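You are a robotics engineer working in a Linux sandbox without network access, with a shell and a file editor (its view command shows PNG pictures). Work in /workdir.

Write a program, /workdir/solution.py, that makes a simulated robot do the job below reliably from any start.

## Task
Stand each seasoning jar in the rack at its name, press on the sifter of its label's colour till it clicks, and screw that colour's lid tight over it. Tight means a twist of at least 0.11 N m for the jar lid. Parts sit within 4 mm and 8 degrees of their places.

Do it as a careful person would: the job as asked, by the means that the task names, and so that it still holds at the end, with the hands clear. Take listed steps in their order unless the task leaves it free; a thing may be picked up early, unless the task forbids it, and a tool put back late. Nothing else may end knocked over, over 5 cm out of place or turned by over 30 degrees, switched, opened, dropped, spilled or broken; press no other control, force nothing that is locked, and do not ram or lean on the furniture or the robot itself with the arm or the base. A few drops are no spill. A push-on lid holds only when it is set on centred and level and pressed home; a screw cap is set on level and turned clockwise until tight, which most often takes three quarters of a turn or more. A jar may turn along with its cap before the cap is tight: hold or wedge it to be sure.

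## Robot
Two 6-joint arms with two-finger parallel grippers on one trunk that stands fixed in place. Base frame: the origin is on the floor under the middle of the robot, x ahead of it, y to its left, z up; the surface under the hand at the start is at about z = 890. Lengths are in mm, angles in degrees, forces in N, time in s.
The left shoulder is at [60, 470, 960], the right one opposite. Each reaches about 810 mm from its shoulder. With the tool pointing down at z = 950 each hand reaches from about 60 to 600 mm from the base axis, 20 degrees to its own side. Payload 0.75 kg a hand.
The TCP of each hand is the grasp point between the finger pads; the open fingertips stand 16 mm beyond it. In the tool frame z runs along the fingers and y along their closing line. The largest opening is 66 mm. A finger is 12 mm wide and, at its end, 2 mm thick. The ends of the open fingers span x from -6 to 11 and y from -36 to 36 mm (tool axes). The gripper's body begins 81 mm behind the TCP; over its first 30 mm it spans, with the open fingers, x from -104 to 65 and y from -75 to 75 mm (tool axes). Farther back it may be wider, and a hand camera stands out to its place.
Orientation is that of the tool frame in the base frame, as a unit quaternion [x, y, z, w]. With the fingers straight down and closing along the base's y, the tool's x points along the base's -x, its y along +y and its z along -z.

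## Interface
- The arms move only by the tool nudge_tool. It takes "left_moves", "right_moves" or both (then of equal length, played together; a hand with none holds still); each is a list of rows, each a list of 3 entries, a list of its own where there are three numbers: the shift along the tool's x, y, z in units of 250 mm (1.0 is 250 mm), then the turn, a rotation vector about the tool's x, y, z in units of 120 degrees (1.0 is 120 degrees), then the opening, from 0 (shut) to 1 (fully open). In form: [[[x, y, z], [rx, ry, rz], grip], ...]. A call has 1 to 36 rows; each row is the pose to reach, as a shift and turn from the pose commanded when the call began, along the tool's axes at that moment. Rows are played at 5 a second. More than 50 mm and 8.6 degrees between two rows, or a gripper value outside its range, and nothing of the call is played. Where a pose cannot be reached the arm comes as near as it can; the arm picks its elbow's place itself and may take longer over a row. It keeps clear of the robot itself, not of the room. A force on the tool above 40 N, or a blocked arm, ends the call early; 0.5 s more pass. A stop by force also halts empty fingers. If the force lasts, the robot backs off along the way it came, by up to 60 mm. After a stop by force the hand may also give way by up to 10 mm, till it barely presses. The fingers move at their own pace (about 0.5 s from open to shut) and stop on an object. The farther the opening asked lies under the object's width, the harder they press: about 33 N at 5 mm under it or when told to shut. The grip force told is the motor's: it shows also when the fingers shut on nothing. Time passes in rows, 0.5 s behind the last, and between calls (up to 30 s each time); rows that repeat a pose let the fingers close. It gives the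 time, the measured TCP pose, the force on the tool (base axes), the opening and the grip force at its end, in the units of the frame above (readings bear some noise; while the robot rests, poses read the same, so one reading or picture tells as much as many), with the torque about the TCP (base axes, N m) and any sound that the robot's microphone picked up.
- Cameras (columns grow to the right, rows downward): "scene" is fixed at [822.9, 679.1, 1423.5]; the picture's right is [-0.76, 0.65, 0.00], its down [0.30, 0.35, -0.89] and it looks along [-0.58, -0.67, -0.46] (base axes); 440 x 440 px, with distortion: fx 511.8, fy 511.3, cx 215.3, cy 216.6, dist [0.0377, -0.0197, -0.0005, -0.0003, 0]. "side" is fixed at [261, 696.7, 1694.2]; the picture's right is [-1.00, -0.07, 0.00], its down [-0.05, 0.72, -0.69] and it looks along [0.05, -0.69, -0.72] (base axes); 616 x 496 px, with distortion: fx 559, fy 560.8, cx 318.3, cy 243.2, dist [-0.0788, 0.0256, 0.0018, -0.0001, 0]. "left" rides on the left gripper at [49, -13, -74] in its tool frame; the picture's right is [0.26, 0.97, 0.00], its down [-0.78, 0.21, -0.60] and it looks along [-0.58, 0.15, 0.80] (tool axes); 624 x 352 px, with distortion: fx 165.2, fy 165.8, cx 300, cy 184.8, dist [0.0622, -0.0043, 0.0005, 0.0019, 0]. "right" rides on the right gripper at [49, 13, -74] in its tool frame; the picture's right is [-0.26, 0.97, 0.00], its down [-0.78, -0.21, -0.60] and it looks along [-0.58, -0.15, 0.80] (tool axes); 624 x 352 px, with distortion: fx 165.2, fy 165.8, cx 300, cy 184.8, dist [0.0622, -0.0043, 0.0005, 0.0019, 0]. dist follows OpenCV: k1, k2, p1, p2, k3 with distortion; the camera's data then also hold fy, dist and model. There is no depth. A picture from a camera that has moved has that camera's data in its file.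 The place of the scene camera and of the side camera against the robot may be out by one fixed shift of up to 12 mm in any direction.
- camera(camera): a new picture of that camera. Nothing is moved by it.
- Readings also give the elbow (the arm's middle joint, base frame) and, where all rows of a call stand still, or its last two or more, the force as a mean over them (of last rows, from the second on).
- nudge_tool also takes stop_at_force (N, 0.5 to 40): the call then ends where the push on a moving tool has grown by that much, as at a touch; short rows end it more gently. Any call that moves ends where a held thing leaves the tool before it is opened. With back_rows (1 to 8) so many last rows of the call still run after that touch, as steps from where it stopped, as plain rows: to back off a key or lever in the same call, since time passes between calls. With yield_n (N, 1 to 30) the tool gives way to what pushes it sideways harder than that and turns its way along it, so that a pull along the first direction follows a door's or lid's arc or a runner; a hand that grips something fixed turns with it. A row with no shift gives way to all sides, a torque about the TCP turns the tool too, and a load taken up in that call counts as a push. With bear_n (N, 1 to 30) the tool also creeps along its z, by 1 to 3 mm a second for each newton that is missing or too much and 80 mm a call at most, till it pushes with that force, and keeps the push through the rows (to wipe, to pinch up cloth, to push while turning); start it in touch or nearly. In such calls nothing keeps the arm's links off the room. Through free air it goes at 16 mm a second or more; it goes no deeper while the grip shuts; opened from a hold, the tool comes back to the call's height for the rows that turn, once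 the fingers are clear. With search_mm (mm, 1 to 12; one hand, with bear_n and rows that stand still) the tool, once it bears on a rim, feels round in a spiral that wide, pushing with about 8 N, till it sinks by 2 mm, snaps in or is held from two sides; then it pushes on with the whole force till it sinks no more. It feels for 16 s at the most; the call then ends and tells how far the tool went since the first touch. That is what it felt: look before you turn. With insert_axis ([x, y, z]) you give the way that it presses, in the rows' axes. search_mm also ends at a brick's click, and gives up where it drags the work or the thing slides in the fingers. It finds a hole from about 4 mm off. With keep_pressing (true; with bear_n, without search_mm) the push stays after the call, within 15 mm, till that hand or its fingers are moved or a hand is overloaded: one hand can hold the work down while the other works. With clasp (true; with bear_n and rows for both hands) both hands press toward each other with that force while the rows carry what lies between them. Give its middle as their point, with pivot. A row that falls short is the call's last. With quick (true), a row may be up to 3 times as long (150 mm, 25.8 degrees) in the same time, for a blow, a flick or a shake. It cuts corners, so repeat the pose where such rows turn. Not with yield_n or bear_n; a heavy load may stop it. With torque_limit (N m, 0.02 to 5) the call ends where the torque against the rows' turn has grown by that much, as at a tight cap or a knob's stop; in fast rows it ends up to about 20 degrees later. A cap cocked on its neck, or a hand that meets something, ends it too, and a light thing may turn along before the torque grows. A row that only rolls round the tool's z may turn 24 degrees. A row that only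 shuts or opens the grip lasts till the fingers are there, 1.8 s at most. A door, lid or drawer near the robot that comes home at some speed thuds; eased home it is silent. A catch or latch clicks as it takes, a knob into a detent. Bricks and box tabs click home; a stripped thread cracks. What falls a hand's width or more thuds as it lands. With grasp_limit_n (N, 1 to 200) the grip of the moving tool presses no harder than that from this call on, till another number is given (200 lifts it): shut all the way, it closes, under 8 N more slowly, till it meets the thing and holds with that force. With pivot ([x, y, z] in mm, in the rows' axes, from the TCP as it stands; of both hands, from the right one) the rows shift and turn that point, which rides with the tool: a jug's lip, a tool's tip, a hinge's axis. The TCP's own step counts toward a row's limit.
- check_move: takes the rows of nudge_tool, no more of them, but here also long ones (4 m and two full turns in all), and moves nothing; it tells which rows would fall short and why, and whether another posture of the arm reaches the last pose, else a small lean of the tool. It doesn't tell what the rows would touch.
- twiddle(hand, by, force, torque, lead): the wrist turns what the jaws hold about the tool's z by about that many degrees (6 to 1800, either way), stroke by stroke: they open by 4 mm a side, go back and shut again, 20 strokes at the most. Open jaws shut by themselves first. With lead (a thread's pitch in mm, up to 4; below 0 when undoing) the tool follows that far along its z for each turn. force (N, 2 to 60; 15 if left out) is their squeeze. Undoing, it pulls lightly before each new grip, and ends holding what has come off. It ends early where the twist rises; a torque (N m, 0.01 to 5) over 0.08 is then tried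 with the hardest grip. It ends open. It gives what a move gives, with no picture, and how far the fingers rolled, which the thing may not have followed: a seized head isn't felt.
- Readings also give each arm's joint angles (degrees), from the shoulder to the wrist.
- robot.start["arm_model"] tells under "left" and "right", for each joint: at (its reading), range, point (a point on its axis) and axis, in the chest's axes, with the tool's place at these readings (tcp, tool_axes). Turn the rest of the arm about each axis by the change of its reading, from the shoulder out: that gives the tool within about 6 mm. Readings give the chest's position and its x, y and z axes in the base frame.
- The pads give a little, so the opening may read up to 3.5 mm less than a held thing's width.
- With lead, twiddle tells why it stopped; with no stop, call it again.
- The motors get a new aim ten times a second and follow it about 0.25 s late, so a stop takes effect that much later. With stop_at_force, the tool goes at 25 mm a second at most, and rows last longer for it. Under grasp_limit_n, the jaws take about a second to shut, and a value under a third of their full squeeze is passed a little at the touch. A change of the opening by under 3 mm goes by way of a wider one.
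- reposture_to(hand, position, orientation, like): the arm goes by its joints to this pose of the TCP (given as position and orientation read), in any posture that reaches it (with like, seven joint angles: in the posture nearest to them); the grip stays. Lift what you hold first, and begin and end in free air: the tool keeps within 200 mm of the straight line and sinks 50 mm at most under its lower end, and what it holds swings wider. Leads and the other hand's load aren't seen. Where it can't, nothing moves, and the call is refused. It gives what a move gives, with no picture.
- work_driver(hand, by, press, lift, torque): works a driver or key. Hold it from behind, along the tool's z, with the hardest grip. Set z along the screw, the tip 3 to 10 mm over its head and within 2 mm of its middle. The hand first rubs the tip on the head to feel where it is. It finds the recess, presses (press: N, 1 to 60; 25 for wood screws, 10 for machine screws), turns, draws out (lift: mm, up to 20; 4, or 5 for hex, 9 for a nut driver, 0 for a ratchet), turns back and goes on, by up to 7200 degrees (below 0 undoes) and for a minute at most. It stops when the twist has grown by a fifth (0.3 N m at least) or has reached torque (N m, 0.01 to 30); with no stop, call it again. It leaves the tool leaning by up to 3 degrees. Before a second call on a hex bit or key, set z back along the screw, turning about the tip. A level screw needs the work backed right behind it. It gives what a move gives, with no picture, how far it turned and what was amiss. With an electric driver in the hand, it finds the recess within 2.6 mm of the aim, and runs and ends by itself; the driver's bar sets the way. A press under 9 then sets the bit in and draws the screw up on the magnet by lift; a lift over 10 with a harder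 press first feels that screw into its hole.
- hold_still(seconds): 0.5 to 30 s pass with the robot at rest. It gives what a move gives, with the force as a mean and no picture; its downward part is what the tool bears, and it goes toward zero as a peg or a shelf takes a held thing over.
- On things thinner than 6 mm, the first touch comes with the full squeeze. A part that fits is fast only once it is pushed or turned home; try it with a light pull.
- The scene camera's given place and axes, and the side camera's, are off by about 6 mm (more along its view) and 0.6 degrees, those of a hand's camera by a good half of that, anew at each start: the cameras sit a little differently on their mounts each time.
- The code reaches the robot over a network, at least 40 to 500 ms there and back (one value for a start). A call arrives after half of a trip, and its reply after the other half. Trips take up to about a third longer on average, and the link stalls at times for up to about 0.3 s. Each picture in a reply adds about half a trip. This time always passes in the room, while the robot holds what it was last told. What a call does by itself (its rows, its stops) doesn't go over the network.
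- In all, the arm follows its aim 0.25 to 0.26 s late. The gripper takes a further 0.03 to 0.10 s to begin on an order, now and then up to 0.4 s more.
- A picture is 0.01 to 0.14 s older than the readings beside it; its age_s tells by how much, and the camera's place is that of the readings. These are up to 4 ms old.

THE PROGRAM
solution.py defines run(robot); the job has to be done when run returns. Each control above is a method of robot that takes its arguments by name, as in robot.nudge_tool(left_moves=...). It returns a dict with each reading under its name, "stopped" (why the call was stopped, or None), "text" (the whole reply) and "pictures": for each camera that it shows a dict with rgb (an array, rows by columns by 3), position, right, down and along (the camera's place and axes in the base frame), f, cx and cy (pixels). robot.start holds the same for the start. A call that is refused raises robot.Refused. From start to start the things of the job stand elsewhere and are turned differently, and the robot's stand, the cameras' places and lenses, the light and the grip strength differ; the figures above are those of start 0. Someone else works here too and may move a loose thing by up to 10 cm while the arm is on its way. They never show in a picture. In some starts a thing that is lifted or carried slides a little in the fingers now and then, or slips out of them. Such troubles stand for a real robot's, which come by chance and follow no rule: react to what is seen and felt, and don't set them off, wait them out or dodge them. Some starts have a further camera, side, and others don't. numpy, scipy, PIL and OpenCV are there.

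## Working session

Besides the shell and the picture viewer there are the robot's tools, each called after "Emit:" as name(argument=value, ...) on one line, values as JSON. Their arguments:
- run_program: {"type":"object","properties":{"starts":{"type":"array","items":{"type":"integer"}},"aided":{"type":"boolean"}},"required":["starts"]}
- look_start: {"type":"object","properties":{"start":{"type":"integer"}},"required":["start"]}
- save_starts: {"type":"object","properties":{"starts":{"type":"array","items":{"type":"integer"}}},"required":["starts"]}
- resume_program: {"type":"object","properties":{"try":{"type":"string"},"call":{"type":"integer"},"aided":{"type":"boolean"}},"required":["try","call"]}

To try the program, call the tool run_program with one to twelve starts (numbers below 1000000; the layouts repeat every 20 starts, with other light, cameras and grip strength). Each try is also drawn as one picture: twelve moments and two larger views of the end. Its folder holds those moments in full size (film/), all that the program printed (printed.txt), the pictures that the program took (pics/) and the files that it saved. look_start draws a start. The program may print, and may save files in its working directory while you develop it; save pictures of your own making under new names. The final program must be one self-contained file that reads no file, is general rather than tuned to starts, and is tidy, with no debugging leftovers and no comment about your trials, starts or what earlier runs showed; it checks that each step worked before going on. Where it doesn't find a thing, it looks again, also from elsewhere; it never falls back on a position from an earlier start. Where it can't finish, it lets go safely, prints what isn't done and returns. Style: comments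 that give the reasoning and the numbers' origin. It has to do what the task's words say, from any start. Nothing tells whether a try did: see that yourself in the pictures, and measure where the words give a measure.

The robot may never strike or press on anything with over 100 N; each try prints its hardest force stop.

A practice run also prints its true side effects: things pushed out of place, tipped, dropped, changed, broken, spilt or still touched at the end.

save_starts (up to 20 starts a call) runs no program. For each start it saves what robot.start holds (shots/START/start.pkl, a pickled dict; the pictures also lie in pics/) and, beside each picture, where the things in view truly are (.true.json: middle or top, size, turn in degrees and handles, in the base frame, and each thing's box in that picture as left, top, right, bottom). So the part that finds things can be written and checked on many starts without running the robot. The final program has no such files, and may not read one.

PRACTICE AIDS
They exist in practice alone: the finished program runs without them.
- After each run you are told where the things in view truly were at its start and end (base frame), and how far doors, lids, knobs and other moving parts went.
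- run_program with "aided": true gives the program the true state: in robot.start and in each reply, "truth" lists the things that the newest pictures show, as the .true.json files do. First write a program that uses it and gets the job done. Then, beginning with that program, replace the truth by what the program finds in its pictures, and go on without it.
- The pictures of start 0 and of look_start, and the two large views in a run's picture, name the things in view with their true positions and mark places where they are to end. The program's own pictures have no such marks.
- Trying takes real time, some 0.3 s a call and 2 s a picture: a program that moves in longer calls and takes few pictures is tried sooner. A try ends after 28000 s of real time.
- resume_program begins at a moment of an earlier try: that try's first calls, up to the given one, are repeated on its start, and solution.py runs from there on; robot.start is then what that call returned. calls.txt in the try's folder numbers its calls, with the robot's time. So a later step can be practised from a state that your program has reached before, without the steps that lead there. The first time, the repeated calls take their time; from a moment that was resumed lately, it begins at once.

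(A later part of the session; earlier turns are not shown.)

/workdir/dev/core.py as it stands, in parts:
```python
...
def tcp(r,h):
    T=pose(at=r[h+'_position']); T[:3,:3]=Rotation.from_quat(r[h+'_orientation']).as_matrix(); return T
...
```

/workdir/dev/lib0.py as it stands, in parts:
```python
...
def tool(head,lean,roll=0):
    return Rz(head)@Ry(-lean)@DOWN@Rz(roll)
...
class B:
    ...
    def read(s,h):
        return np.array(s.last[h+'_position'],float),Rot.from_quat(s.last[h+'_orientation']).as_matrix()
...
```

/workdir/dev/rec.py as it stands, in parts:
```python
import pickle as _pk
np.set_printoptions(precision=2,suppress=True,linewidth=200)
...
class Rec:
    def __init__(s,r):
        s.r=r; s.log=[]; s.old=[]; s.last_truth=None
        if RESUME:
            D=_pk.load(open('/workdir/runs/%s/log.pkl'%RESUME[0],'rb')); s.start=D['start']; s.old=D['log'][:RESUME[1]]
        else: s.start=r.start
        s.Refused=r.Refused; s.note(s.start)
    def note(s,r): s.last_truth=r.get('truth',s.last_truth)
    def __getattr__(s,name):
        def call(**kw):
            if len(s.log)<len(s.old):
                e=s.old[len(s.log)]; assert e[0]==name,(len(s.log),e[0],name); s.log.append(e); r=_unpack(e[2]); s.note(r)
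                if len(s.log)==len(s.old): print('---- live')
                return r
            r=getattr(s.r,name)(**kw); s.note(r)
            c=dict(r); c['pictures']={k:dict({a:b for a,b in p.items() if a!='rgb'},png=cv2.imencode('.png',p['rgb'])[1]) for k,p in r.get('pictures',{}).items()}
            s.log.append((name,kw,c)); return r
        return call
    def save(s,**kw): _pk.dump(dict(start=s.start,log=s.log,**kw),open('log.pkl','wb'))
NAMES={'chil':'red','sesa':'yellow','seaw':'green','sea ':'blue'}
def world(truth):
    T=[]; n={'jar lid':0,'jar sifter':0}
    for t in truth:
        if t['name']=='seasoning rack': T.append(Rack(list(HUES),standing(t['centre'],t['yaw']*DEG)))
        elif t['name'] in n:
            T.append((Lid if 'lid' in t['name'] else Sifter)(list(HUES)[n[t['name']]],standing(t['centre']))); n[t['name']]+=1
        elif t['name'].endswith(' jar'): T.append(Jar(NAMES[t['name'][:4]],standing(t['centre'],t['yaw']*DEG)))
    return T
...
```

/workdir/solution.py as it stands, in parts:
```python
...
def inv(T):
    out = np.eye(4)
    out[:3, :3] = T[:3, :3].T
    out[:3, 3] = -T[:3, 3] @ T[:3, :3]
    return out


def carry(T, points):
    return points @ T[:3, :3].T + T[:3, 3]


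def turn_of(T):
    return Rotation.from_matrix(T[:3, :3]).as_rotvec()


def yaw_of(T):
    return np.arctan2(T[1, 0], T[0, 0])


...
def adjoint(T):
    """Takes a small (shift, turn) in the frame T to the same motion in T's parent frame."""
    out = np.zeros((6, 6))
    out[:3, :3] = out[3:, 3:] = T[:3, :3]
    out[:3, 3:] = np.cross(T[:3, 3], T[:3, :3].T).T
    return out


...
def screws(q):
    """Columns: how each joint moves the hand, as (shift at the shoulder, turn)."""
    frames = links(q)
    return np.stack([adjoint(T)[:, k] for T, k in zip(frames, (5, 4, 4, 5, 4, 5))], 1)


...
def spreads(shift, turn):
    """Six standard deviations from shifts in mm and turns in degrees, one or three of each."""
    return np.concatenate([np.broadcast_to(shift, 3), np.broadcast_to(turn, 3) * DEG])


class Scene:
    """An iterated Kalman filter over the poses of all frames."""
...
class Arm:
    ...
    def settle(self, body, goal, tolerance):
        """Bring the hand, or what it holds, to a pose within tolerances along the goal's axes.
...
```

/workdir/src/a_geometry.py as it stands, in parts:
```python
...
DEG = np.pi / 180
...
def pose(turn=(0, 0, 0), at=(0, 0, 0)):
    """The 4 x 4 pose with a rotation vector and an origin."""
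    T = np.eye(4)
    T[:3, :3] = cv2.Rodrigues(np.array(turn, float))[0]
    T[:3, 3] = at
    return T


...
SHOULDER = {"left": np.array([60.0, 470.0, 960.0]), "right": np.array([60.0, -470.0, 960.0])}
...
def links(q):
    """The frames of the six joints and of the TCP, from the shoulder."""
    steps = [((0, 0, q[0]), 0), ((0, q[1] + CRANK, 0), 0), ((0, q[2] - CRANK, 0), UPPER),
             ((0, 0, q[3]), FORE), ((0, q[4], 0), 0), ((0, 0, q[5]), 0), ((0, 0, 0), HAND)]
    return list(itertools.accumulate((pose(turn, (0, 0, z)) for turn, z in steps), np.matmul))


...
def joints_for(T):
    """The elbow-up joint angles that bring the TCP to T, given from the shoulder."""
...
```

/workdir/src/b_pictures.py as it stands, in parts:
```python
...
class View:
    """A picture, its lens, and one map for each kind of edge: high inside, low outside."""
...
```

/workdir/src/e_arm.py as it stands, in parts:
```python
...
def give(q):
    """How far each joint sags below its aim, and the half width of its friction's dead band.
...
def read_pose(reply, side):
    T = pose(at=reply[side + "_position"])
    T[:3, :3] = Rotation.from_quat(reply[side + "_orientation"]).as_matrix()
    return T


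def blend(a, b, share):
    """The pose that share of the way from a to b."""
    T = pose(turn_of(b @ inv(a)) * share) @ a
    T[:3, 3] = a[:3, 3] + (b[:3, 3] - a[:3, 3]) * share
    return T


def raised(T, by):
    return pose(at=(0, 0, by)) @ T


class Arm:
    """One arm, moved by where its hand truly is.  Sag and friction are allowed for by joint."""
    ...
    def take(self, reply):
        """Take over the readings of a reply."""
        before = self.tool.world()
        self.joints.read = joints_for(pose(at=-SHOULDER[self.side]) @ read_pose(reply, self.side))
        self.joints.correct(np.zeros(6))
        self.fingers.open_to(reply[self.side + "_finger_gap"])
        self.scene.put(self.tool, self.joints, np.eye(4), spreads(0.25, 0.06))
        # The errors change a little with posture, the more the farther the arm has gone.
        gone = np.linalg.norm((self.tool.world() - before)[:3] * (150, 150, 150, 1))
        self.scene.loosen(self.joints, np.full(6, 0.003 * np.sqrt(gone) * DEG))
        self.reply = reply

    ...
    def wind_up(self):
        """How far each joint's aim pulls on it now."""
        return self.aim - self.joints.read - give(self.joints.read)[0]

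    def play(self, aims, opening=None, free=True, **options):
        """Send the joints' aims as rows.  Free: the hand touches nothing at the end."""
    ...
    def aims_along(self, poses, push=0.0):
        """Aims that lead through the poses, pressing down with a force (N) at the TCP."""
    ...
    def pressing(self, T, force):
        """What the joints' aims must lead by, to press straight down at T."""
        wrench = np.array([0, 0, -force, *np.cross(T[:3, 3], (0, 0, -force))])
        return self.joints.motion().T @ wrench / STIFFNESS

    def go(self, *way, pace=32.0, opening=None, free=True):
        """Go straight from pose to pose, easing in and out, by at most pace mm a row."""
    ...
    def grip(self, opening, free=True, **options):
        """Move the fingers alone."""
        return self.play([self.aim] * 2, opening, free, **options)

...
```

```bash
cd /workdir; sed -n '44,85p' runs/008_start0/printed.txt | cut -c1-170
```

```text
52 press 6 tcp [451.9  32.5 988.7] load (453.6 31.5 970.3 y1.1 t1.0) gap 34.8 F [-5.9, 7.4, 1.3] Mz -0.03  ['heard: snap']
53 press 10 tcp [452.   32.4 988.6] load (453.7 31.5 970.2 y0.9 t1.3) gap 34.8 F [3.2, -3.6, 8.4] Mz 0.12  []
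54 eased tcp [452.5  31.5 988.7] load (454.2 30.5 970.3 y1.0 t1.0) gap 34.8 F [-0.1, 0.7, -0.6] Mz -0.01  []
57 look up sR9 rS8 yS8 gS8 gL8 
(454.4 30.7 970.4 y1.0 t1.0) est-true [ 0.4 -0.4 -0.1] yaw 35.0 tilt 0
60 look cal sR7 rS10 yL9 gS10 gL6 bS9 bL9 
62 look cal sR9 yS8 bS10 
64 look cal sR9 rL10 yS10 yL9 gL9 bL9 
66 look hover sR9 yL9 
settle 0.3660946453640185
68 down tcp [ 465.5 -209.1  918.5] load  gap 66.2 F [2.4, 1.5, 3.8] Mz -0.02  []
69 look at yL9 
want [ 464.49 -210.04  917.6 ] settle 0.8843163839534842
70 shut tcp [ 465.5 -209.   917.8] load  gap 44.9 F [-2.0, -1.4, 2.7] Mz -0.03  []
71 look held yL8 | load (466.9 -208.4 890.3 y-0.0 t2.5) est-true [ 0.3 -0.5 -0.2] yaw -31.0 tilt 0
72 lifted tcp [ 464.1 -210.   940.5] load (465.5 -209.3 913.0 y0.1 t2.5) gap 44.9 F [-0.8, 0.4, -5.4] Mz -0.03  []
73 look lifted yL9 | load (465.4 -209.1 913.3 y0.1 t2.3) est-true [-0.1 -0.2 -0.2] yaw -31.0 tilt 0
74 over tcp [ 450.3   28.3 1027.3] load (450.2 28.8 999.8 y44.2 t0.0) gap 44.9 F [6.2, 5.3, -1.4] Mz 0.07  []
75 look over yJ6 yL6 | load (450.2 29.9 998.3 y44.2 t0.2) est-true [ 0.1 -0.  -0.2] yaw 13.0 tilt 2
80 look align e=0.9 n=3 yJ8 yL5 | load (453.1 30.8 983.6 y43.4 t0.3) est-true [ 0.2  0.8 -0.9] yaw 12.0 tilt 2
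    miss [-0.2   0.66 -2.23] [ 0.29  0.43 -0.9 ]
87 look align e=1.5 n=6 yJ8 yL5 | load (453.8 31.8 985.7 y43.9 t0.5) est-true [ 0.7  0.7 -0.8] yaw 13.0 tilt 2
    miss [ 0.99  0.92 -0.04] [ 0.18 -0.08 -0.39]
94 look align e=2.8 n=6 yJ8 yL5 | load (452.8 29.3 986.0 y44.6 t0.2) est-true [ 0.7  0.3 -0.5] yaw 13.0 tilt 2
    miss [-1.49 -0.15  0.24] [-0.28  0.43  0.29]
98 look align e=0.8 n=3 yJ7 yL5 | load (453.4 30.7 987.6 y45.0 t0.6) est-true [ 0.3  0.6 -0.9] yaw 14.0 tilt 2
    miss [-0.05  0.45  1.81] [-0.26 -0.21  0.71]
99 dip tcp [ 454.    30.7 1005. ] load (454.3 31.3 977.2 y45.0 t0.3) gap 44.9 F [-4.0, -3.7, 0.4] Mz -0.1  []
      est-true [ 0.3  0.3 -0.3] yaw 14.0 tilt 2
100 dip tcp [454.2  31.2 995.8] load (454.1 31.4 968.0 y45.1 t1.0) gap 44.9 F [-4.5, -4.4, 0.1] Mz -0.03  []
      est-true [ 0.2  0.6 -0.5] yaw 14.0 tilt 3
101 dip tcp [455.1  32.1 992.1] load (455.0 32.3 964.3 y45.0 t1.0) gap 44.9 F [-4.7, -5.0, 3.7] Mz -0.07  []
      est-true [ 0.2  0.5 -1.2] yaw 14.0 tilt 1
102 dip tcp [455.2  32.2 992.1] load (455.1 32.4 964.3 y45.0 t1.0) gap 44.9 F [-9.0, -10.6, 4.0] Mz 0.01  []
      est-true [ 0.3  0.6 -1.2] yaw 14.0 tilt 1
103 dip tcp [455.2  32.3 992.1] load (455.1 32.5 964.3 y45.0 t1.0) gap 44.9 F [-8.4, -9.1, 3.9] Mz 0.01  []
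      est-true [ 0.3  0.7 -1.2] yaw 14.0 tilt 1
104 look set yJ6 yL7 | load (455.3 32.1 963.6 y45.0 t0.9) est-true [ 0.4 -0.7 -1.9] yaw 14.0 tilt 1
105 turn 12 did 11.6 z 991.4 M [0.09, 0.07, 0.13] wind [-0.1  -0.32  1.18 -0.61  0.12  0.44] 1 -0.9] yaw 3.0 tilt 1  []
106 turn 24 did 23.7 z 991.2 M [0.01, 0.01, 0.14] wind [-0.03  0.03  0.48 -0.4   0.65  0.39]  -1.1] yaw -9.0 tilt 1  []
107 turn 36 did 35.8 z 991.2 M [0.0, -0.12, 0.12] wind [ 0.03  1.08  0.26 -0.16  0.39  0.3 ] -1.1] yaw -22.0 tilt 1  []
108 turn 48 did 47.9 z 991.4 M [0.02, -0.15, 0.17] wind [0.09 1.02 0.43 0.09 0.34 0.33] -0.9] yaw -34.0 tilt 1  []
```

```bash
cd /workdir; sed -n '86,103p' runs/008_start0/printed.txt | cut -c1-150; cd dev; cat > w1.py <<'E'
from core import *
D=pickle.load(open('../runs/008_start0/log.pkl','rb'))
# raw commanded poses and joint readings
def track(D):
    cmd={h:None for h in SHOULDER}; out=[]
    for h in SHOULDER:
        q=joints_for(pose(at=-SHOULDER[h])@tcp(D['start'],h)); cmd[h]=links(q+give(q)[0])[-1]
    for i,(n,kw,r) in enumerate(D['log']):
        if n!='nudge_tool': continue
        h='left' if 'left_moves' in kw else 'right'; row=kw[h+'_moves'][-1]
        cmd[h]=cmd[h]@pose(np.array(row[1])*120*DEG,np.array(row[0])*250)
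        out.append((i+1,h,cmd[h],joints_for(pose(at=-SHOULDER[h])@tcp(r,h)),len(kw[h+'_moves'])))
    return out
if __name__=='__main__':
  prev=None
  for i,h,C,q,n in track(D):
    qc=joints_for(C)
    if prev is not None and 76<=i<=100: print(i,n,'dcmd',(qc-prev[0])/DEG,'dq',(q-prev[1])/DEG,'u',(qc-q-give(q)[0])/DEG)
    prev=(qc,q)
  print(q/DEG,give(q)[1]/DEG)
E
python3 w1.py
```

```text
109 turn 60 did 59.9 z 991.2 M [-0.16, -0.03, 0.06] wind [0.15 1.23 0.04 0.18 0.61 0.26] -1.1] yaw -45.0 tilt 1  []
115 turn 12 did 11.4 z 988.6 M [0.15, 0.13, 0.1] wind [ 0.03 -0.29  1.09 -0.89  0.06  0.78] -3.7] yaw -57.0 tilt 0  []
116 turn 24 did 23.4 z 988.6 M [0.08, 0.03, 0.12] wind [ 0.06 -0.11  0.75 -0.6   0.3   0.84] -2.7] yaw -69.0 tilt 0  []
117 turn 36 did 35.8 z 988.7 M [-0.01, -0.05, 0.1] wind [ 0.13  1.33 -0.19 -0.53  0.52  0.45] -2.6] yaw -82.0 tilt 1  []
118 turn 48 did 47.7 z 988.7 M [0.07, -0.15, 0.12] wind [ 0.25  0.78  0.96 -0.53 -0.22  0.82] -3.6] yaw -93.0 tilt 1  []
119 turn 60 did 60.0 z 988.6 M [0.02, -0.29, 0.1] wind [ 0.1   1.44 -0.41  0.29  0.79  0.07] 2.7] yaw -106.0 tilt 1  []
126 turn 12 did 11.5 z 988.9 M [0.09, 0.2, 0.11] wind [-0.07 -0.    0.65 -0.63  0.4   0.58] 2.4] yaw -118.0 tilt 0  []
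127 turn 24 did 23.5 z 988.8 M [-0.04, 0.15, 0.1] wind [ 0.16 -0.18  0.94 -0.88  0.25  0.84] 2.5] yaw -130.0 tilt 0  []
128 turn 36 did 35.6 z 988.7 M [0.12, -0.04, 0.1] wind [ 0.04  1.01  0.46 -0.2   0.13  0.57] 2.6] yaw -142.0 tilt 0  []
129 turn 48 did 47.7 z 988.6 M [0.09, -0.04, 0.12] wind [ 0.22  0.82  0.86 -0.3  -0.02  0.72] 2.7] yaw -154.0 tilt 0  []
130 turn 60 did 59.6 z 989.0 M [0.15, -0.05, 0.18] wind [ 0.28  1.45 -0.27 -0.06  0.79  0.63] 2.3] yaw -166.0 tilt 1  []
137 turn 12 did 11.9 z 988.8 M [0.16, 0.1, 0.13] wind [-0.07 -0.23  0.99 -0.68  0.34  0.13] 1.5] yaw -178.0 tilt 0  []
138 turn 24 did 23.8 z 988.8 M [0.04, 0.0, 0.1] wind [-0.03 -0.57  1.62 -0.52 -0.06  0.29] -1.5] yaw 170.0 tilt 0  []
139 turn 36 did 35.7 z 988.9 M [-0.26, 0.16, 0.1] wind [ 0.17  0.51  0.45 -0.64  0.51  0.6 ] -2.4] yaw 158.0 tilt 1  []
140 turn 48 did 47.7 z 988.9 M [-0.09, -0.05, 0.14] wind [ 0.13  1.06  0.25 -0.11  0.84  0.43] -2.4] yaw 146.0 tilt 1  []
141 turn 60 did 59.9 z 988.8 M [-0.03, -0.17, 0.16] wind [0.12 0.93 0.51 0.37 0.78 0.22] -1.5] yaw 134.0 tilt 1  []
147 turn 12 did 11.8 z 988.9 M [0.12, 0.13, 0.14] wind [-0.08  0.13  0.19 -0.74  1.06  0.38] -1.5] yaw 122.0 tilt 0  []
148 turn 24 did 23.8 z 988.9 M [-0.11, 0.06, 0.12] wind [ 0.02 -0.01  0.45 -0.57  0.94  0.37] -1.5] yaw 110.0 tilt 0  []
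76 3 dcmd [-0.63 -1.23  5.58  0.71 -3.99 -1.88] dq [-0.21 -1.06  3.7   0.51 -2.97 -1.45] u [-0.34 -0.26  0.06  0.32 -0.09 -0.15]
77 4 dcmd [ 0.14  1.73 -0.37 -0.54 -0.23  0.96] dq [ 0.04 -0.01  0.77 -0.3  -1.26  0.49] u [-0.25  1.48 -1.08  0.08  0.94  0.32]
78 2 dcmd [ 0.08 -0.44  0.3   0.05  0.42 -0.14] dq [ 0.02  0.38 -0.3  -0.18  1.25  0.12] u [-0.19  0.66 -0.48  0.31  0.12  0.05]
79 3 dcmd [ 0.04  0.05 -0.06 -0.09 -0.63  1.12] dq [-0.02  0.05 -0.1   0.18 -0.44  0.54] u [-0.12  0.66 -0.44  0.04 -0.06  0.64]
81 3 dcmd [ 0.   -0.87 -0.06 -0.18  0.09 -1.26] dq [-0.02  0.2  -0.55 -0.17  0.12 -0.55] u [-0.1  -0.41  0.05  0.02 -0.09 -0.06]
82 2 dcmd [-0.01  0.46 -0.33  0.41  0.56 -0.21] dq [ 0.03  0.07 -0.21 -0.05  0.61  0.03] u [-0.14 -0.02 -0.08  0.48 -0.15 -0.3 ]
83 3 dcmd [ 0.01  0.22 -0.26 -0.1  -0.24  0.9 ] dq [-0.03  0.01 -0.02  0.37 -0.54  0.08] u [-0.1   0.2  -0.32  0.02  0.16  0.51]
84 3 dcmd [-0.01  0.1  -0.11 -0.22  0.36 -0.85] dq [ 0.02 -0.06  0.2  -0.47 -0.18 -0.01] u [-0.13  0.36 -0.63  0.27  0.69 -0.33]
85 2 dcmd [ 0.01 -0.    0.08  0.26  0.35 -0.22] dq [ 0.01 -0.19  0.37 -0.01  0.33 -0.16] u [-0.13  0.54 -0.92  0.55  0.71 -0.38]
86 2 dcmd [ 0.01 -0.12  0.26  0.2  -0.58  0.17] dq [ 0.    0.15 -0.4   0.37 -0.18  0.09] u [-0.12  0.27 -0.27  0.38  0.31 -0.31]
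88 2 dcmd [ 0.    0.05 -0.14 -0.4   0.61  0.12] dq [-0.02 -0.04  0.06  0.06  0.31  0.01] u [-0.1   0.36 -0.47 -0.08  0.62 -0.2 ]
89 2 dcmd [-0.01 -0.   -0.02 -0.21 -0.41 -0.36] dq [-0.04  0.38 -0.78 -0.1   0.73 -0.42] u [-0.07 -0.02  0.28 -0.2  -0.52 -0.14]
90 2 dcmd [-0.03  0.23 -0.33  0.1  -0.24 -0.42] dq [ 0.03 -0.41  0.52 -0.42 -0.73 -0.14] u [-0.13  0.62 -0.56  0.33 -0.03 -0.42]
91 4 dcmd [ 0.01 -0.16  0.19  0.29 -0.1   1.4 ] dq [ 0.01  0.07 -0.13  0.2  -0.48  0.9 ] u [-0.14  0.39 -0.24  0.41  0.35  0.07]
92 2 dcmd [ 0.01 -0.02 -0.   -0.1   0.64  0.18] dq [-0.01  0.06  0.26  0.41  0.56 -0.08] u [-0.11  0.3  -0.51 -0.09  0.43  0.34]
93 4 dcmd [-0.    0.03  0.16 -0.26 -0.1  -1.52] dq [-0.01  0.21 -0.78 -0.28  0.87 -0.78] u [-0.11  0.12  0.42 -0.07 -0.54 -0.4 ]
95 3 dcmd [-0.01  0.14 -0.32  0.09 -0.42  0.98] dq [ 0.03 -0.03  0.01 -0.02 -0.7   0.04] u [-0.15  0.28  0.09  0.03 -0.26  0.54]
96 3 dcmd [ 0.02  0.04 -0.12  0.02  0.34 -0.88] dq [-0.05 -0.05 -0.26  0.13  0.17 -0.06] u [-0.08  0.37  0.23 -0.07 -0.1  -0.28]
97 2 dcmd [-0.02 -0.01  0.65  0.08 -0.09 -0.33] dq [-0.    0.04  0.21  0.05  0.19 -0.52] u [-0.1   0.33  0.68 -0.04 -0.38 -0.09]
99 3 dcmd [-0.01  1.33 -0.35  0.06  0.1   0.06] dq [-0.01  0.64  0.61  0.01 -0.64 -0.16] u [-0.11  1.02 -0.29  0.01  0.36  0.13]
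100 2 dcmd [-0.01  0.65  0.22  0.03 -0.34 -0.07] dq [-0.03  0.94 -0.22  0.14  0.23 -0.03] u [-0.08  0.73  0.14 -0.09 -0.21  0.09]
[ 47.5   49.56  31.74  13.79  76.06 -31.39] [0.22 0.75 0.53 0.16 0.16 0.28]
```

```bash
cd /workdir/dev; python3 - <<'E'
s=open('../src/e_arm.py').read()
s=s.replace('''def blend(a, b, share):''','''def read_joints(reply, side):
    """The six joint angles.  They come rounded to 0.1 degrees; the TCP's reading refines them."""
    q = np.delete(reply[side + "_joint angles"], 2) * DEG  # the third of the seven is a dummy
    if side == "left":
        q *= (-1, 1, 1, -1, 1, -1)  # that arm counts its rolls the other way round
    now, told = links(q)[-1], pose(at=-SHOULDER[side]) @ read_pose(reply, side)
    scale = 1 / spreads(0.1, 0.05)
    J = scale[:, None] * adjoint(pose(at=-now[:3, 3])) @ screws(q)
    miss = scale * np.append(told[:3, 3] - now[:3, 3], turn_of(told @ inv(now)))
    return q + np.linalg.solve(J.T @ J + np.eye(6) / (0.03 * DEG) ** 2, J.T @ miss)


def blend(a, b, share):''')
s=s.replace("joints_for(pose(at=-SHOULDER[self.side]) @ read_pose(reply, self.side))","read_joints(reply, self.side)")
open('../src/e_arm.py','w').write(s)
s=open('rec.py').read()
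s=s.replace("r=getattr(s.r,name)(**kw); s.note(r)","t0=_tm.time(); r=getattr(s.r,name)(**kw); s.note(r); s.wall[name]=s.wall.get(name,0)+np.array([1,_tm.time()-t0,len(kw.get('left_moves',kw.get('right_moves',[])))])").replace("s.r=r; s.log=[]","s.r=r; s.wall={}; s.log=[]").replace("import pickle as _pk","import pickle as _pk, time as _tm").replace("def save(s,**kw): _pk","def save(s,**kw): print('wall',s.wall); _pk")
open('rec.py','w').write(s)
E
cat > x2.py <<'E'
RESUME=('008_start0',187)
def run(robot):
    r=Rec(robot); sc=Scene(); R=Arm(r,'right',sc)
    try:
        for e in r.old: rep=getattr(r,e[0])(**e[1])
        R.joints.error=np.zeros(6); R.take(rep); R.aim=R.joints.read+give(R.joints.read)[0]+R.pressing(R.tool.world(),4); R.opening=0
        axis=carry(R.tool.world(),np.array([4,0,10.])+0)
        T=R.tool.world(); up=T[:3,:3].T@(0,0,1.)
        about=lambda T,a:pose((0,0,a*DEG),axis)@pose(at=-axis)@T
        def tru():
            o=''
            for u in r.last_truth:
                if u['name'] in('sesame jar','seasoning rack') or (u['name']=='jar lid' and u['centre'][2]>950): o+=' %s z%d y%d'%(u['name'][:6],u['centre'][2],u['yaw'])
            return o
        for stroke in range(6):
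            R.play(R.aims_along([R.tool.world()]*2),free=False); R.grip(62,free=False); T1=R.tool.world()
            if stroke==0: T1=raised(T1,6); keep=T1
            R.go(keep); R.play(R.aims_along([about(keep,a) for a in np.linspace(0,60,10)]+[about(keep,60)])); R.grip(0,free=False); T0=R.tool.world()
            for k in range(1,6):
                R.play(R.aims_along([about(T0,-(k-1)*12-j*3) for j in (1,2,3,4,4)],3),free=False); p=R.reply
                print(len(r.log),k*12,'did %.1f'%(yaw_of(T0@inv(R.tool.world()))/DEG),'z %.1f'%R.tool.world()[2,3],'Mz',p['right_moment'][2],'wind',(R.wind_up()/DEG).round(1),tru(),p['stopped'] or '',[l for l in p['text'].split('\n') if 'heard' in l])
                if p['right_moment'][2]>.3: n=locals().get('n',0)+1
            if locals().get('n',0)>3: break
    finally: r.save()
E
cat ../src/[a-e]_*.py rec.py x2.py > ../solution.py
```

```text
(no output)
```

Emit:
resume_program(try="008_start0", call=187, aided=true)

```text
start 0: the program ran to its end; ended at 272 s after 10 calls; force stops 0; side effects: sj jar1 is still touched; picture: runs/009_start0/film.png
truly, at the start (base frame, mm): seasoning rack middle [447.0, -4.0, 904.0], turned -89.0 degrees; chilli jar middle [443.0, 215.0, 929.0], turned 124.0 degrees; sesame jar middle [342.0, 308.0, 929.0], turned 76.0 degrees; seaweed jar middle [440.0, 344.0, 929.0], turned 161.0 degrees; sea salt jar middle [308.0, 219.0, 929.0], turned 67.0 degrees; jar sifter middle [344.0, -75.0, 896.0], turned -99.0 degrees; jar lid middle [351.0, -388.0, 904.0], turned 124.0 degrees; jar sifter middle [350.0, 134.0, 896.0], turned 35.0 degrees; jar lid middle [466.0, -209.0, 904.0], turned -31.0 degrees; jar sifter middle [327.0, -150.0, 896.0], turned 1.0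 degrees; jar lid middle [342.0, -243.0, 904.0], turned 75.0 degrees; jar sifter middle [339.0, 0.0, 896.0], turned 7.0 degrees; jar lid middle [428.0, -314.0, 904.0], turned 103.0 degrees; teaspoon middle [520.0, 250.0, 897.0], turned -90.0 degrees; cereal bowl middle [590.0, -180.0, 921.0], turned -90.0 degrees; kitchen scale tare button middle [554.0, -45.0, 909.0], slid to -0.0 (shut 0.0, open 2.0)
truly, at the end (base frame, mm): seasoning rack middle [421.0, 15.0, 904.0], turned -128.0 degrees; chilli jar middle [443.0, 215.0, 929.0], turned 124.0 degrees; sesame jar middle [449.0, 38.0, 940.0], turned 49.0 degrees; seaweed jar middle [440.0, 344.0, 929.0], turned 161.0 degrees; sea salt jar middle [308.0, 219.0, 929.0], turned 67.0 degrees; jar sifter middle [296.0, -46.0, 896.0], turned -86.0 degrees; jar lid middle [351.0, -388.0, 904.0], turned 124.0 degrees; jar sifter middle [450.0, 37.0, 976.0], turned -7.0 degrees; jar lid middle [450.0, 37.0, 975.0], turned -147.0 degrees; jar sifter middle [327.0, -150.0, 896.0], turned 1.0 degrees; jar lid middle [342.0, -243.0, 904.0], turned 75.0 degrees; jar sifter middle [335.0, 3.0, 896.0], turned 7.0 degrees; jar lid middle [428.0, -314.0, 904.0], turned 103.0 degrees; kitchen scale tare button middle [554.0, -45.0, 909.0], slid to -0.0 (shut 0.0, open 2.0); kitchen scale middle [640.0, 10.0, 899.0], turned -90.0 degrees; teaspoon middle [520.0, 250.0, 897.0], turned -90.0 degrees
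truly, parts that move: kitchen scale tare button slides from 0 (shut) to 2 (open) mm: -0 at the start, -0 to -0 on the way, -0 at the end; kettle lid turns from 0 (shut) to 82 (open) degrees: -0 at the start, -0 to -0 on the way, -0 at the end; kettle switch turns from 0 (shut) to 14 (open) degrees: 0 at the start, 0 to 0 on the way, 0 at the end
---- live
193 12 did 8.8 z 966.9 Mz 1.54 wind [-0.4 -0.7  1.8  0.1 -0.5  3.2]  season z904 y-91 sesame z941 y86 jar li z976 y-110  []
194 24 did 20.7 z 967.4 Mz 1.55 wind [-0.5 -0.4  1.3  0.2  0.1  3.2]  season z904 y-99 sesame z941 y78 jar li z976 y-119  []
195 36 did 32.4 z 968.0 Mz 1.61 wind [-0.9  0.9  0.5  0.3  0.3  3.1]  season z904 y-110 sesame z940 y67 jar li z975 y-130  []
196 48 did 43.8 z 969.1 Mz 1.71 wind [-1.4  1.   0.5  0.1  0.7  3.3]  season z904 y-119 sesame z940 y58 jar li z975 y-139  []
197 60 did 57.3 z 970.4 Mz 1.26 wind [-0.4  1.   0.8  0.2  1.4  2.4]  season z904 y-128 sesame z940 y49 jar li z975 y-147  []
wall {'nudge_tool': array([10.  , 29.99, 44.  ])}
```

```bash
cd /workdir; ls runs; cat runs/009*/printed.txt | cut -c1-150 | head -24
```

```text
002_start6
003_start0
004_start0
005_start5
005_start6
006_start1
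006_start2
007_start0
008_start0
009_start0
---- live
193 12 did 8.8 z 966.9 Mz 1.54 wind [-0.4 -0.7  1.8  0.1 -0.5  3.2]  season z904 y-91 sesame z941 y86 jar li z976 y-110  []
194 24 did 20.7 z 967.4 Mz 1.55 wind [-0.5 -0.4  1.3  0.2  0.1  3.2]  season z904 y-99 sesame z941 y78 jar li z976 y-119  []
195 36 did 32.4 z 968.0 Mz 1.61 wind [-0.9  0.9  0.5  0.3  0.3  3.1]  season z904 y-110 sesame z940 y67 jar li z975 y-130  []
196 48 did 43.8 z 969.1 Mz 1.71 wind [-1.4  1.   0.5  0.1  0.7  3.3]  season z904 y-119 sesame z940 y58 jar li z975 y-139  []
197 60 did 57.3 z 970.4 Mz 1.26 wind [-0.4  1.   0.8  0.2  1.4  2.4]  season z904 y-128 sesame z940 y49 jar li z975 y-147  []
wall {'nudge_tool': array([10.  , 29.99, 44.  ])}
```

```bash
cd /workdir/dev; cat > w2.py <<'E'
from core import *
from scipy.optimize import least_squares
def track(D,h):
    q=read_joints(D['start'],h); C=np.eye(4); out=[]; C0=links(q)[-1]
    for i,(n,kw,r) in enumerate(D['log']):
        if n!='nudge_tool' or h+'_moves' not in kw: continue
        rows=kw[h+'_moves']; P=[C]+[C@pose(np.array(w[1])*120*DEG,np.array(w[0])*250) for w in rows]; C=P[-1]
        out.append((i+1,C,read_joints(r,h),r))
    return C0,out
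D=pickle.load(open('../runs/009_start0/log.pkl','rb'))
C0,out=track(D,'right')
for i,C,q,r in out:
    if i>=176 and i<195 or i in(74,101,105,109,110,111,112,113,114): print(i,'cmd z %.1f'%((C0@C)[2,3]+960),'read',r['right_position'],'F',r['right_ft_force'],'gap',r['right_finger_gap'],'q',(q/DEG).round(1))
E
python3 w2.py
```

```text
74 cmd z 1041.9 read [451.6, 26.6, 1024.0] F [6.2, 5.3, -1.4] gap 44.9 q [ 47.7  46.2  29.3  13.2  79.7 -28.6]
101 cmd z 981.2 read [456.6, 29.4, 990.1] F [-4.7, -5.0, 3.7] gap 44.9 q [ 47.4  48.   32.1  13.5  76.7 -30.6]
105 cmd z 988.2 read [455.8, 30.0, 990.3] F [11.0, 12.9, 8.0] gap 44.9 q [ 49.6  44.2  39.    6.9  70.7 -17.6]
109 cmd z 979.5 read [455.6, 28.4, 993.3] F [-0.9, 0.6, 8.5] gap 44.9 q [ 57.3  49.4  29.4 -18.9  79.4  40. ]
110 cmd z 985.6 read [455.6, 28.9, 993.1] F [-7.6, -10.4, -0.4] gap 44.9 q [ 57.3  49.2  29.9 -18.9  78.9  40.1]
111 cmd z 985.6 read [455.9, 29.4, 992.2] F [6.7, 10.4, 3.6] gap 57.5 q [ 57.3  49.1  30.3 -19.   78.4  40.1]
112 cmd z 985.4 read [454.5, 28.3, 983.6] F [-13.5, -13.9, -4.3] gap 57.5 q [ 47.4  47.   35.2  13.9  74.9 -30.9]
113 cmd z 995.1 read [456.6, 29.3, 987.2] F [-9.1, -9.3, -5.1] gap 57.5 q [ 47.4  47.3  34.   13.7  75.2 -31. ]
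114 cmd z 995.1 read [456.7, 29.7, 987.5] F [-8.3, -9.0, 1.1] gap 44.1 q [ 47.4  47.3  34.   13.7  75.1 -31. ]
176 cmd z 975.2 read [456.4, 29.3, 985.2] F [7.2, 10.5, 11.7] gap 44.8 q [ 57.   49.4  30.7 -18.1  78.1  38.9]
177 cmd z 978.8 read [456.5, 29.5, 985.4] F [-9.6, -14.4, -0.5] gap 44.8 q [ 57.   50.   29.6 -18.1  78.9  38.9]
178 cmd z 978.8 read [456.3, 30.4, 983.0] F [8.3, 13.2, 3.1] gap 57.5 q [ 57.1  49.8  30.5 -18.1  78.   38.9]
179 cmd z 977.0 read [453.3, 27.9, 975.5] F [-14.2, -13.6, -4.3] gap 57.5 q [ 47.5  48.   34.5  13.7  75.9 -31.5]
180 cmd z 986.3 read [458.2, 32.0, 985.1] F [-8.7, -8.8, -2.2] gap 57.5 q [ 47.5  48.6  32.   13.5  76.  -31.7]
181 cmd z 977.1 read [457.8, 31.9, 978.9] F [4.4, 4.6, 3.8] gap 57.5 q [ 47.5  48.4  33.5  13.6  74.9 -31.8]
182 cmd z 977.1 read [457.4, 32.0, 979.0] F [-11.4, -11.5, 0.3] gap 44.2 q [ 47.5  48.5  33.3  13.7  75.2 -31.6]
183 cmd z 972.7 read [457.3, 31.5, 979.2] F [6.2, 6.3, 6.0] gap 44.2 q [ 49.5  44.9  39.9   7.2  69.5 -18.3]
184 cmd z 973.8 read [457.9, 31.3, 979.5] F [9.9, 11.9, 8.9] gap 44.2 q [51.4 43.4 42.7  0.5 66.8 -3.3]
185 cmd z 969.3 read [458.3, 30.1, 980.9] F [-7.8, -10.8, 1.2] gap 44.2 q [53.3 43.5 42.4 -6.2 67.3 11.8]
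186 cmd z 964.8 read [458.3, 29.2, 981.5] F [-5.3, -10.2, 4.3] gap 44.2 q [ 55.2  45.   39.7 -12.9  70.1  26.5]
187 cmd z 964.3 read [458.8, 29.0, 982.2] F [-6.0, -9.6, 4.1] gap 44.2 q [ 56.9  49.8  30.6 -18.5  77.8  39.7]
188 cmd z 965.9 read [458.9, 29.7, 981.9] F [4.2, 7.8, 12.7] gap 44.3 q [ 57.1  49.9  30.6 -19.1  77.7  39.8]
189 cmd z 965.9 read [457.5, 27.4, 970.1] F [1.2, 2.4, 3.5] gap 62.1 q [ 57.2  50.2  32.1 -19.2  77.5  39.9]
190 cmd z 963.3 read [457.3, 25.0, 962.3] F [-11.2, -16.3, -3.6] gap 62.1 q [ 57.2  51.6  30.5 -19.5  79.3  39.3]
191 cmd z 967.5 read [460.8, 24.8, 965.5] F [-10.0, -11.0, -1.6] gap 62.1 q [ 47.5  45.3  41.7  11.9  69.1 -32.2]
192 cmd z 967.5 read [459.5, 26.0, 965.8] F [-2.3, -2.3, 2.8] gap 46.8 q [ 47.6  45.3  41.7  12.1  69.  -32.9]
193 cmd z 963.9 read [456.3, 29.1, 966.9] F [10.9, 11.0, 7.8] gap 48.7 q [ 50.1  43.4  44.9   5.   65.7 -21.2]
194 cmd z 964.3 read [453.7, 31.0, 967.4] F [7.9, 8.6, 7.5] gap 50.2 q [52.3 42.6 46.4 -1.6 64.1 -5.7]
```

```bash
cd /workdir/dev; cat > x2.py <<'E'
RESUME=('008_start0',187)
def run(robot):
    r=Rec(robot); sc=Scene(); R=Arm(r,'right',sc)
    try:
        for e in r.old: rep=getattr(r,e[0])(**e[1])
        R.take(rep); R.aim=R.joints.read+give(R.joints.read)[0]; R.opening=0
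        way=[read_pose(r.old[i][2],'right') for i in (103,104,105,106,107,108)]
        path=lambda a:raised(blend(way[min(4,int(a//12))],way[min(4,int(a//12))+1],a/12-min(4,a//12)),-3)
        def tru():
            o=''
            for u in r.last_truth:
                if u['name'] in('sesame jar','seasoning rack') or (u['name']=='jar lid' and u['centre'][2]>950): o+=' %s z%d y%d'%(u['name'][:4],u['centre'][2],u['yaw'])
            return o
        R.play([R.aim-np.array([0,1.,0,0,0,0])*DEG],free=False); R.grip(62); R.go(raised(path(60),15)); n=0
        for stroke in range(6):
            R.play(R.aims_along([path(a) for a in np.linspace(60,0,10)]+[path(0)])); R.settle(R.tool,path(0),spreads((2,2,2.5),2)); R.grip(0,free=False); T0=R.tool.world()
            for k in range(1,6):
                R.play(R.aims_along([path((k-1)*12+j*4) for j in (1,2,3,3)],2),free=False); p=R.reply
                if k in(1,5) or p['right_moment'][2]>.2: print(len(r.log),k*12,'did %.1f'%(yaw_of(T0@inv(R.tool.world()))/DEG),'z %.1f'%R.tool.world()[2,3],'Mz',p['right_moment'][2],'wind',(R.wind_up()/DEG).round(1),tru(),p['stopped'] or '',[l for l in p['text'].split('\n') if 'heard' in l])
                if p['right_moment'][2]>.3: n+=1
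                if n>2: break
            R.play(R.aims_along([R.tool.world()]*2),free=False); R.grip(62)
            if n>2: break
    finally: r.save()
E
cat ../src/[a-e]_*.py rec.py x2.py > ../solution.py
```

```text
(no output)
```

Emit:
resume_program(try="008_start0", call=187, aided=true)

```text
start 0: the program crashed; ended at 256 s after 0 calls; force stops 0; side effects: sj lid1 is still touched; picture: runs/010_start0/film.png
truly, at the start (base frame, mm): seasoning rack middle [447.0, -4.0, 904.0], turned -89.0 degrees; chilli jar middle [443.0, 215.0, 929.0], turned 124.0 degrees; sesame jar middle [342.0, 308.0, 929.0], turned 76.0 degrees; seaweed jar middle [440.0, 344.0, 929.0], turned 161.0 degrees; sea salt jar middle [308.0, 219.0, 929.0], turned 67.0 degrees; jar sifter middle [344.0, -75.0, 896.0], turned -99.0 degrees; jar lid middle [351.0, -388.0, 904.0], turned 124.0 degrees; jar sifter middle [350.0, 134.0, 896.0], turned 35.0 degrees; jar lid middle [466.0, -209.0, 904.0], turned -31.0 degrees; jar sifter middle [327.0, -150.0, 896.0], turned 1.0 degrees; jar lid middle [342.0, -243.0, 904.0], turned 75.0 degrees; jar sifter middle [339.0, 0.0, 896.0], turned 7.0 degrees; jar lid middle [428.0, -314.0, 904.0], turned 103.0 degrees; teaspoon middle [520.0, 250.0, 897.0], turned -90.0 degrees; cereal bowl middle [590.0, -180.0, 921.0], turned -90.0 degrees; kitchen scale tare button middle [554.0, -45.0, 909.0], slid to -0.0 (shut 0.0, open 2.0)
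truly, at the end (base frame, mm): seasoning rack middle [447.0, -4.0, 904.0], turned -89.0 degrees; chilli jar middle [443.0, 215.0, 929.0], turned 124.0 degrees; sesame jar middle [454.0, 31.0, 939.0], turned 91.0 degrees; seaweed jar middle [440.0, 344.0, 929.0], turned 161.0 degrees; sea salt jar middle [308.0, 219.0, 929.0], turned 67.0 degrees; jar sifter middle [344.0, -75.0, 896.0], turned -99.0 degrees; jar lid middle [351.0, -388.0, 904.0], turned 124.0 degrees; jar lid middle [454.0, 30.0, 974.0], turned -106.0 degrees; jar sifter middle [327.0, -150.0, 896.0], turned 1.0 degrees; jar lid middle [342.0, -243.0, 904.0], turned 75.0 degrees; jar sifter middle [339.0, 0.0, 896.0], turned 7.0 degrees; jar lid middle [428.0, -314.0, 904.0], turned 103.0 degrees; kitchen scale tare button middle [554.0, -45.0, 909.0], slid to -0.0 (shut 0.0, open 2.0); kitchen scale middle [640.0, 10.0, 899.0], turned -90.0 degrees; teaspoon middle [520.0, 250.0, 897.0], turned -90.0 degrees; kettle switch middle [613.0, 213.0, 928.0], turned to 0.0 degrees (shut 0.0, open 14.0)
truly, parts that move: kitchen scale tare button slides from 0 (shut) to 2 (open) mm: -0 at the start, -0 to -0 on the way, -0 at the end; kettle switch turns from 0 (shut) to 14 (open) degrees: 0 at the start, 0 to 0 on the way, 0 at the end
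---- live
wall {}
Traceback (most recent call last):
  File "solution.py", line 862, in run
    way=[read_pose(r.old[i][2],'right') for i in (103,104,105,106,107,108)]
         ~~~~~~~~~^^^^^^^^^^^^^^^^^^^^^
  File "solution.py", line 651, in read_pose
    T = pose(at=reply[side + "_position"])
                ~~~~~^^^^^^^^^^^^^^^^^^^^
KeyError: 'right_position'
```

```bash
cd /workdir/dev; sed -i 's/(103,104,105/(102,104,105/' x2.py; cat ../src/[a-e]_*.py rec.py x2.py > ../solution.py
```

```text
(no output)
```

Emit:
resume_program(try="008_start0", call=187, aided=true)

```text
start 0: the program ran to its end; ended at 330 s after 49 calls; force stops 0; side effects: none; picture: runs/011_start0/film.png
truly, at the start (base frame, mm): seasoning rack middle [447.0, -4.0, 904.0], turned -89.0 degrees; chilli jar middle [443.0, 215.0, 929.0], turned 124.0 degrees; sesame jar middle [342.0, 308.0, 929.0], turned 76.0 degrees; seaweed jar middle [440.0, 344.0, 929.0], turned 161.0 degrees; sea salt jar middle [308.0, 219.0, 929.0], turned 67.0 degrees; jar sifter middle [344.0, -75.0, 896.0], turned -99.0 degrees; jar lid middle [351.0, -388.0, 904.0], turned 124.0 degrees; jar sifter middle [350.0, 134.0, 896.0], turned 35.0 degrees; jar lid middle [466.0, -209.0, 904.0], turned -31.0 degrees; jar sifter middle [327.0, -150.0, 896.0], turned 1.0 degrees; jar lid middle [342.0, -243.0, 904.0], turned 75.0 degrees; jar sifter middle [339.0, 0.0, 896.0], turned 7.0 degrees; jar lid middle [428.0, -314.0, 904.0], turned 103.0 degrees; teaspoon middle [520.0, 250.0, 897.0], turned -90.0 degrees; cereal bowl middle [590.0, -180.0, 921.0], turned -90.0 degrees; kitchen scale tare button middle [554.0, -45.0, 909.0], slid to -0.0 (shut 0.0, open 2.0)
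truly, at the end (base frame, mm): seasoning rack middle [447.0, -4.0, 904.0], turned -89.0 degrees; chilli jar middle [443.0, 215.0, 929.0], turned 124.0 degrees; sesame jar middle [454.0, 32.0, 939.0], turned 88.0 degrees; seaweed jar middle [440.0, 344.0, 929.0], turned 161.0 degrees; sea salt jar middle [308.0, 219.0, 929.0], turned 67.0 degrees; jar sifter middle [344.0, -75.0, 896.0], turned -99.0 degrees; jar lid middle [351.0, -388.0, 904.0], turned 124.0 degrees; jar lid middle [454.0, 32.0, 972.0], turned 11.0 degrees; jar sifter middle [327.0, -150.0, 896.0], turned 1.0 degrees; jar lid middle [342.0, -243.0, 904.0], turned 75.0 degrees; jar sifter middle [339.0, 0.0, 896.0], turned 7.0 degrees; jar lid middle [428.0, -314.0, 904.0], turned 103.0 degrees; kitchen scale tare button middle [554.0, -45.0, 909.0], slid to -0.0 (shut 0.0, open 2.0); kitchen scale middle [640.0, 10.0, 899.0], turned -90.0 degrees; teaspoon middle [520.0, 250.0, 897.0], turned -90.0 degrees; kettle switch middle [613.0, 213.0, 928.0], turned to 0.0 degrees (shut 0.0, open 14.0)
truly, parts that move: kitchen scale tare button slides from 0 (shut) to 2 (open) mm: -0 at the start, -0 to -0 on the way, -0 at the end; kettle switch turns from 0 (shut) to 14 (open) degrees: 0 at the start, 0 to 0 on the way, 0 at the end
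---- live
194 12 did 11.2 z 986.2 Mz 0.12 wind [ 0.1 -0.8  1.2  0.  -0.2  0. ]  seas z904 y-89 sesa z939 y88 jar  z974 y-117  []
198 60 did 60.3 z 989.4 Mz 0.11 wind [ 0.4  1.  -0.5  0.1  0.6  0.1]  seas z904 y-89 sesa z940 y88 jar  z974 y-165  []
203 12 did 11.4 z 988.1 Mz 0.11 wind [ 0.2 -0.7  1.3 -0.6 -0.2  0.6]  seas z904 y-89 sesa z939 y88 jar  z974 y-176  []
207 60 did 61.2 z 991.6 Mz 0.18 wind [ 0.5  0.6  0.7 -0.2 -0.1  0.3]  seas z904 y-89 sesa z940 y88 jar  z974 y135  []
212 12 did 11.4 z 987.1 Mz 0.12 wind [ 0.1 -0.8  1.4 -0.4 -0.4  0.5]  seas z904 y-89 sesa z939 y89 jar  z973 y124  []
216 60 did 60.6 z 990.6 Mz 0.09 wind [ 0.5  1.  -0.1 -0.4  0.4  0.6]  seas z904 y-89 sesa z940 y88 jar  z973 y76  []
222 12 did 11.5 z 989.3 Mz 0.13 wind [ 0.2 -0.2  0.5 -0.9  0.7  0.7]  seas z904 y-89 sesa z939 y89 jar  z973 y64  []
226 60 did 60.6 z 992.6 Mz 0.31 wind [ 0.3  1.  -0.1  0.3  0.8  0.6]  seas z904 y-89 sesa z939 y88 jar  z972 y16  []
233 12 did 10.9 z 987.5 Mz 0.67 wind [ 0.1 -0.6  0.9 -0.5  0.3  1.2]  seas z904 y-89 sesa z939 y87 jar  z972 y11  []
234 24 did 23.5 z 987.8 Mz 0.52 wind [ 0.1 -1.   1.7 -0.2 -0.1  0.8]  seas z904 y-89 sesa z939 y87 jar  z972 y11  []
wall {'nudge_tool': array([ 49.  , 112.22, 190.  ])}
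```

```bash
cd /workdir/dev; cat > k2.py <<'E'
from core import *
D=pickle.load(open('../runs/008_start0/log.pkl','rb')); L=D['log']
print({k:v for k,v in L[51][2].items() if 'heard' in k or 'sound' in k})
M={h:inv(tcp(D['start'],h))@View(D['start']['pictures'][h]).pose for h in SHOULDER}; o=[]; ims=[]
for i,(n,kw,r) in enumerate(L):
    if n=='camera':
        h=kw['camera']; p=dict(r['pictures'][h]); p['rgb']=cv2.imdecode(p['png'],1); d=inv(pose(at=SHOULDER[h])@links(read_joints(last,h))[-1]@M[h])@View(p).pose; o.append(np.r_[d[:3,3],turn_of(d)/DEG])
        if i+1 in(43,71,75,104): ims.append(cv2.resize(p['rgb'][40:220,200:400,::-1],None,fx=2.6,fy=2.6,interpolation=cv2.INTER_CUBIC))
    else: last=r
print(np.abs(o).max(0),np.std(o,0))
cv2.imwrite('/tmp/a.png',np.vstack([np.hstack(ims[:2]),np.hstack(ims[2:4])]))
E
python3 k2.py
```

```text
{'heard': 'snap'}
[1.87 0.62 1.23 0.08 0.07 0.14] [0.5  0.23 0.46 0.03 0.02 0.05]
```

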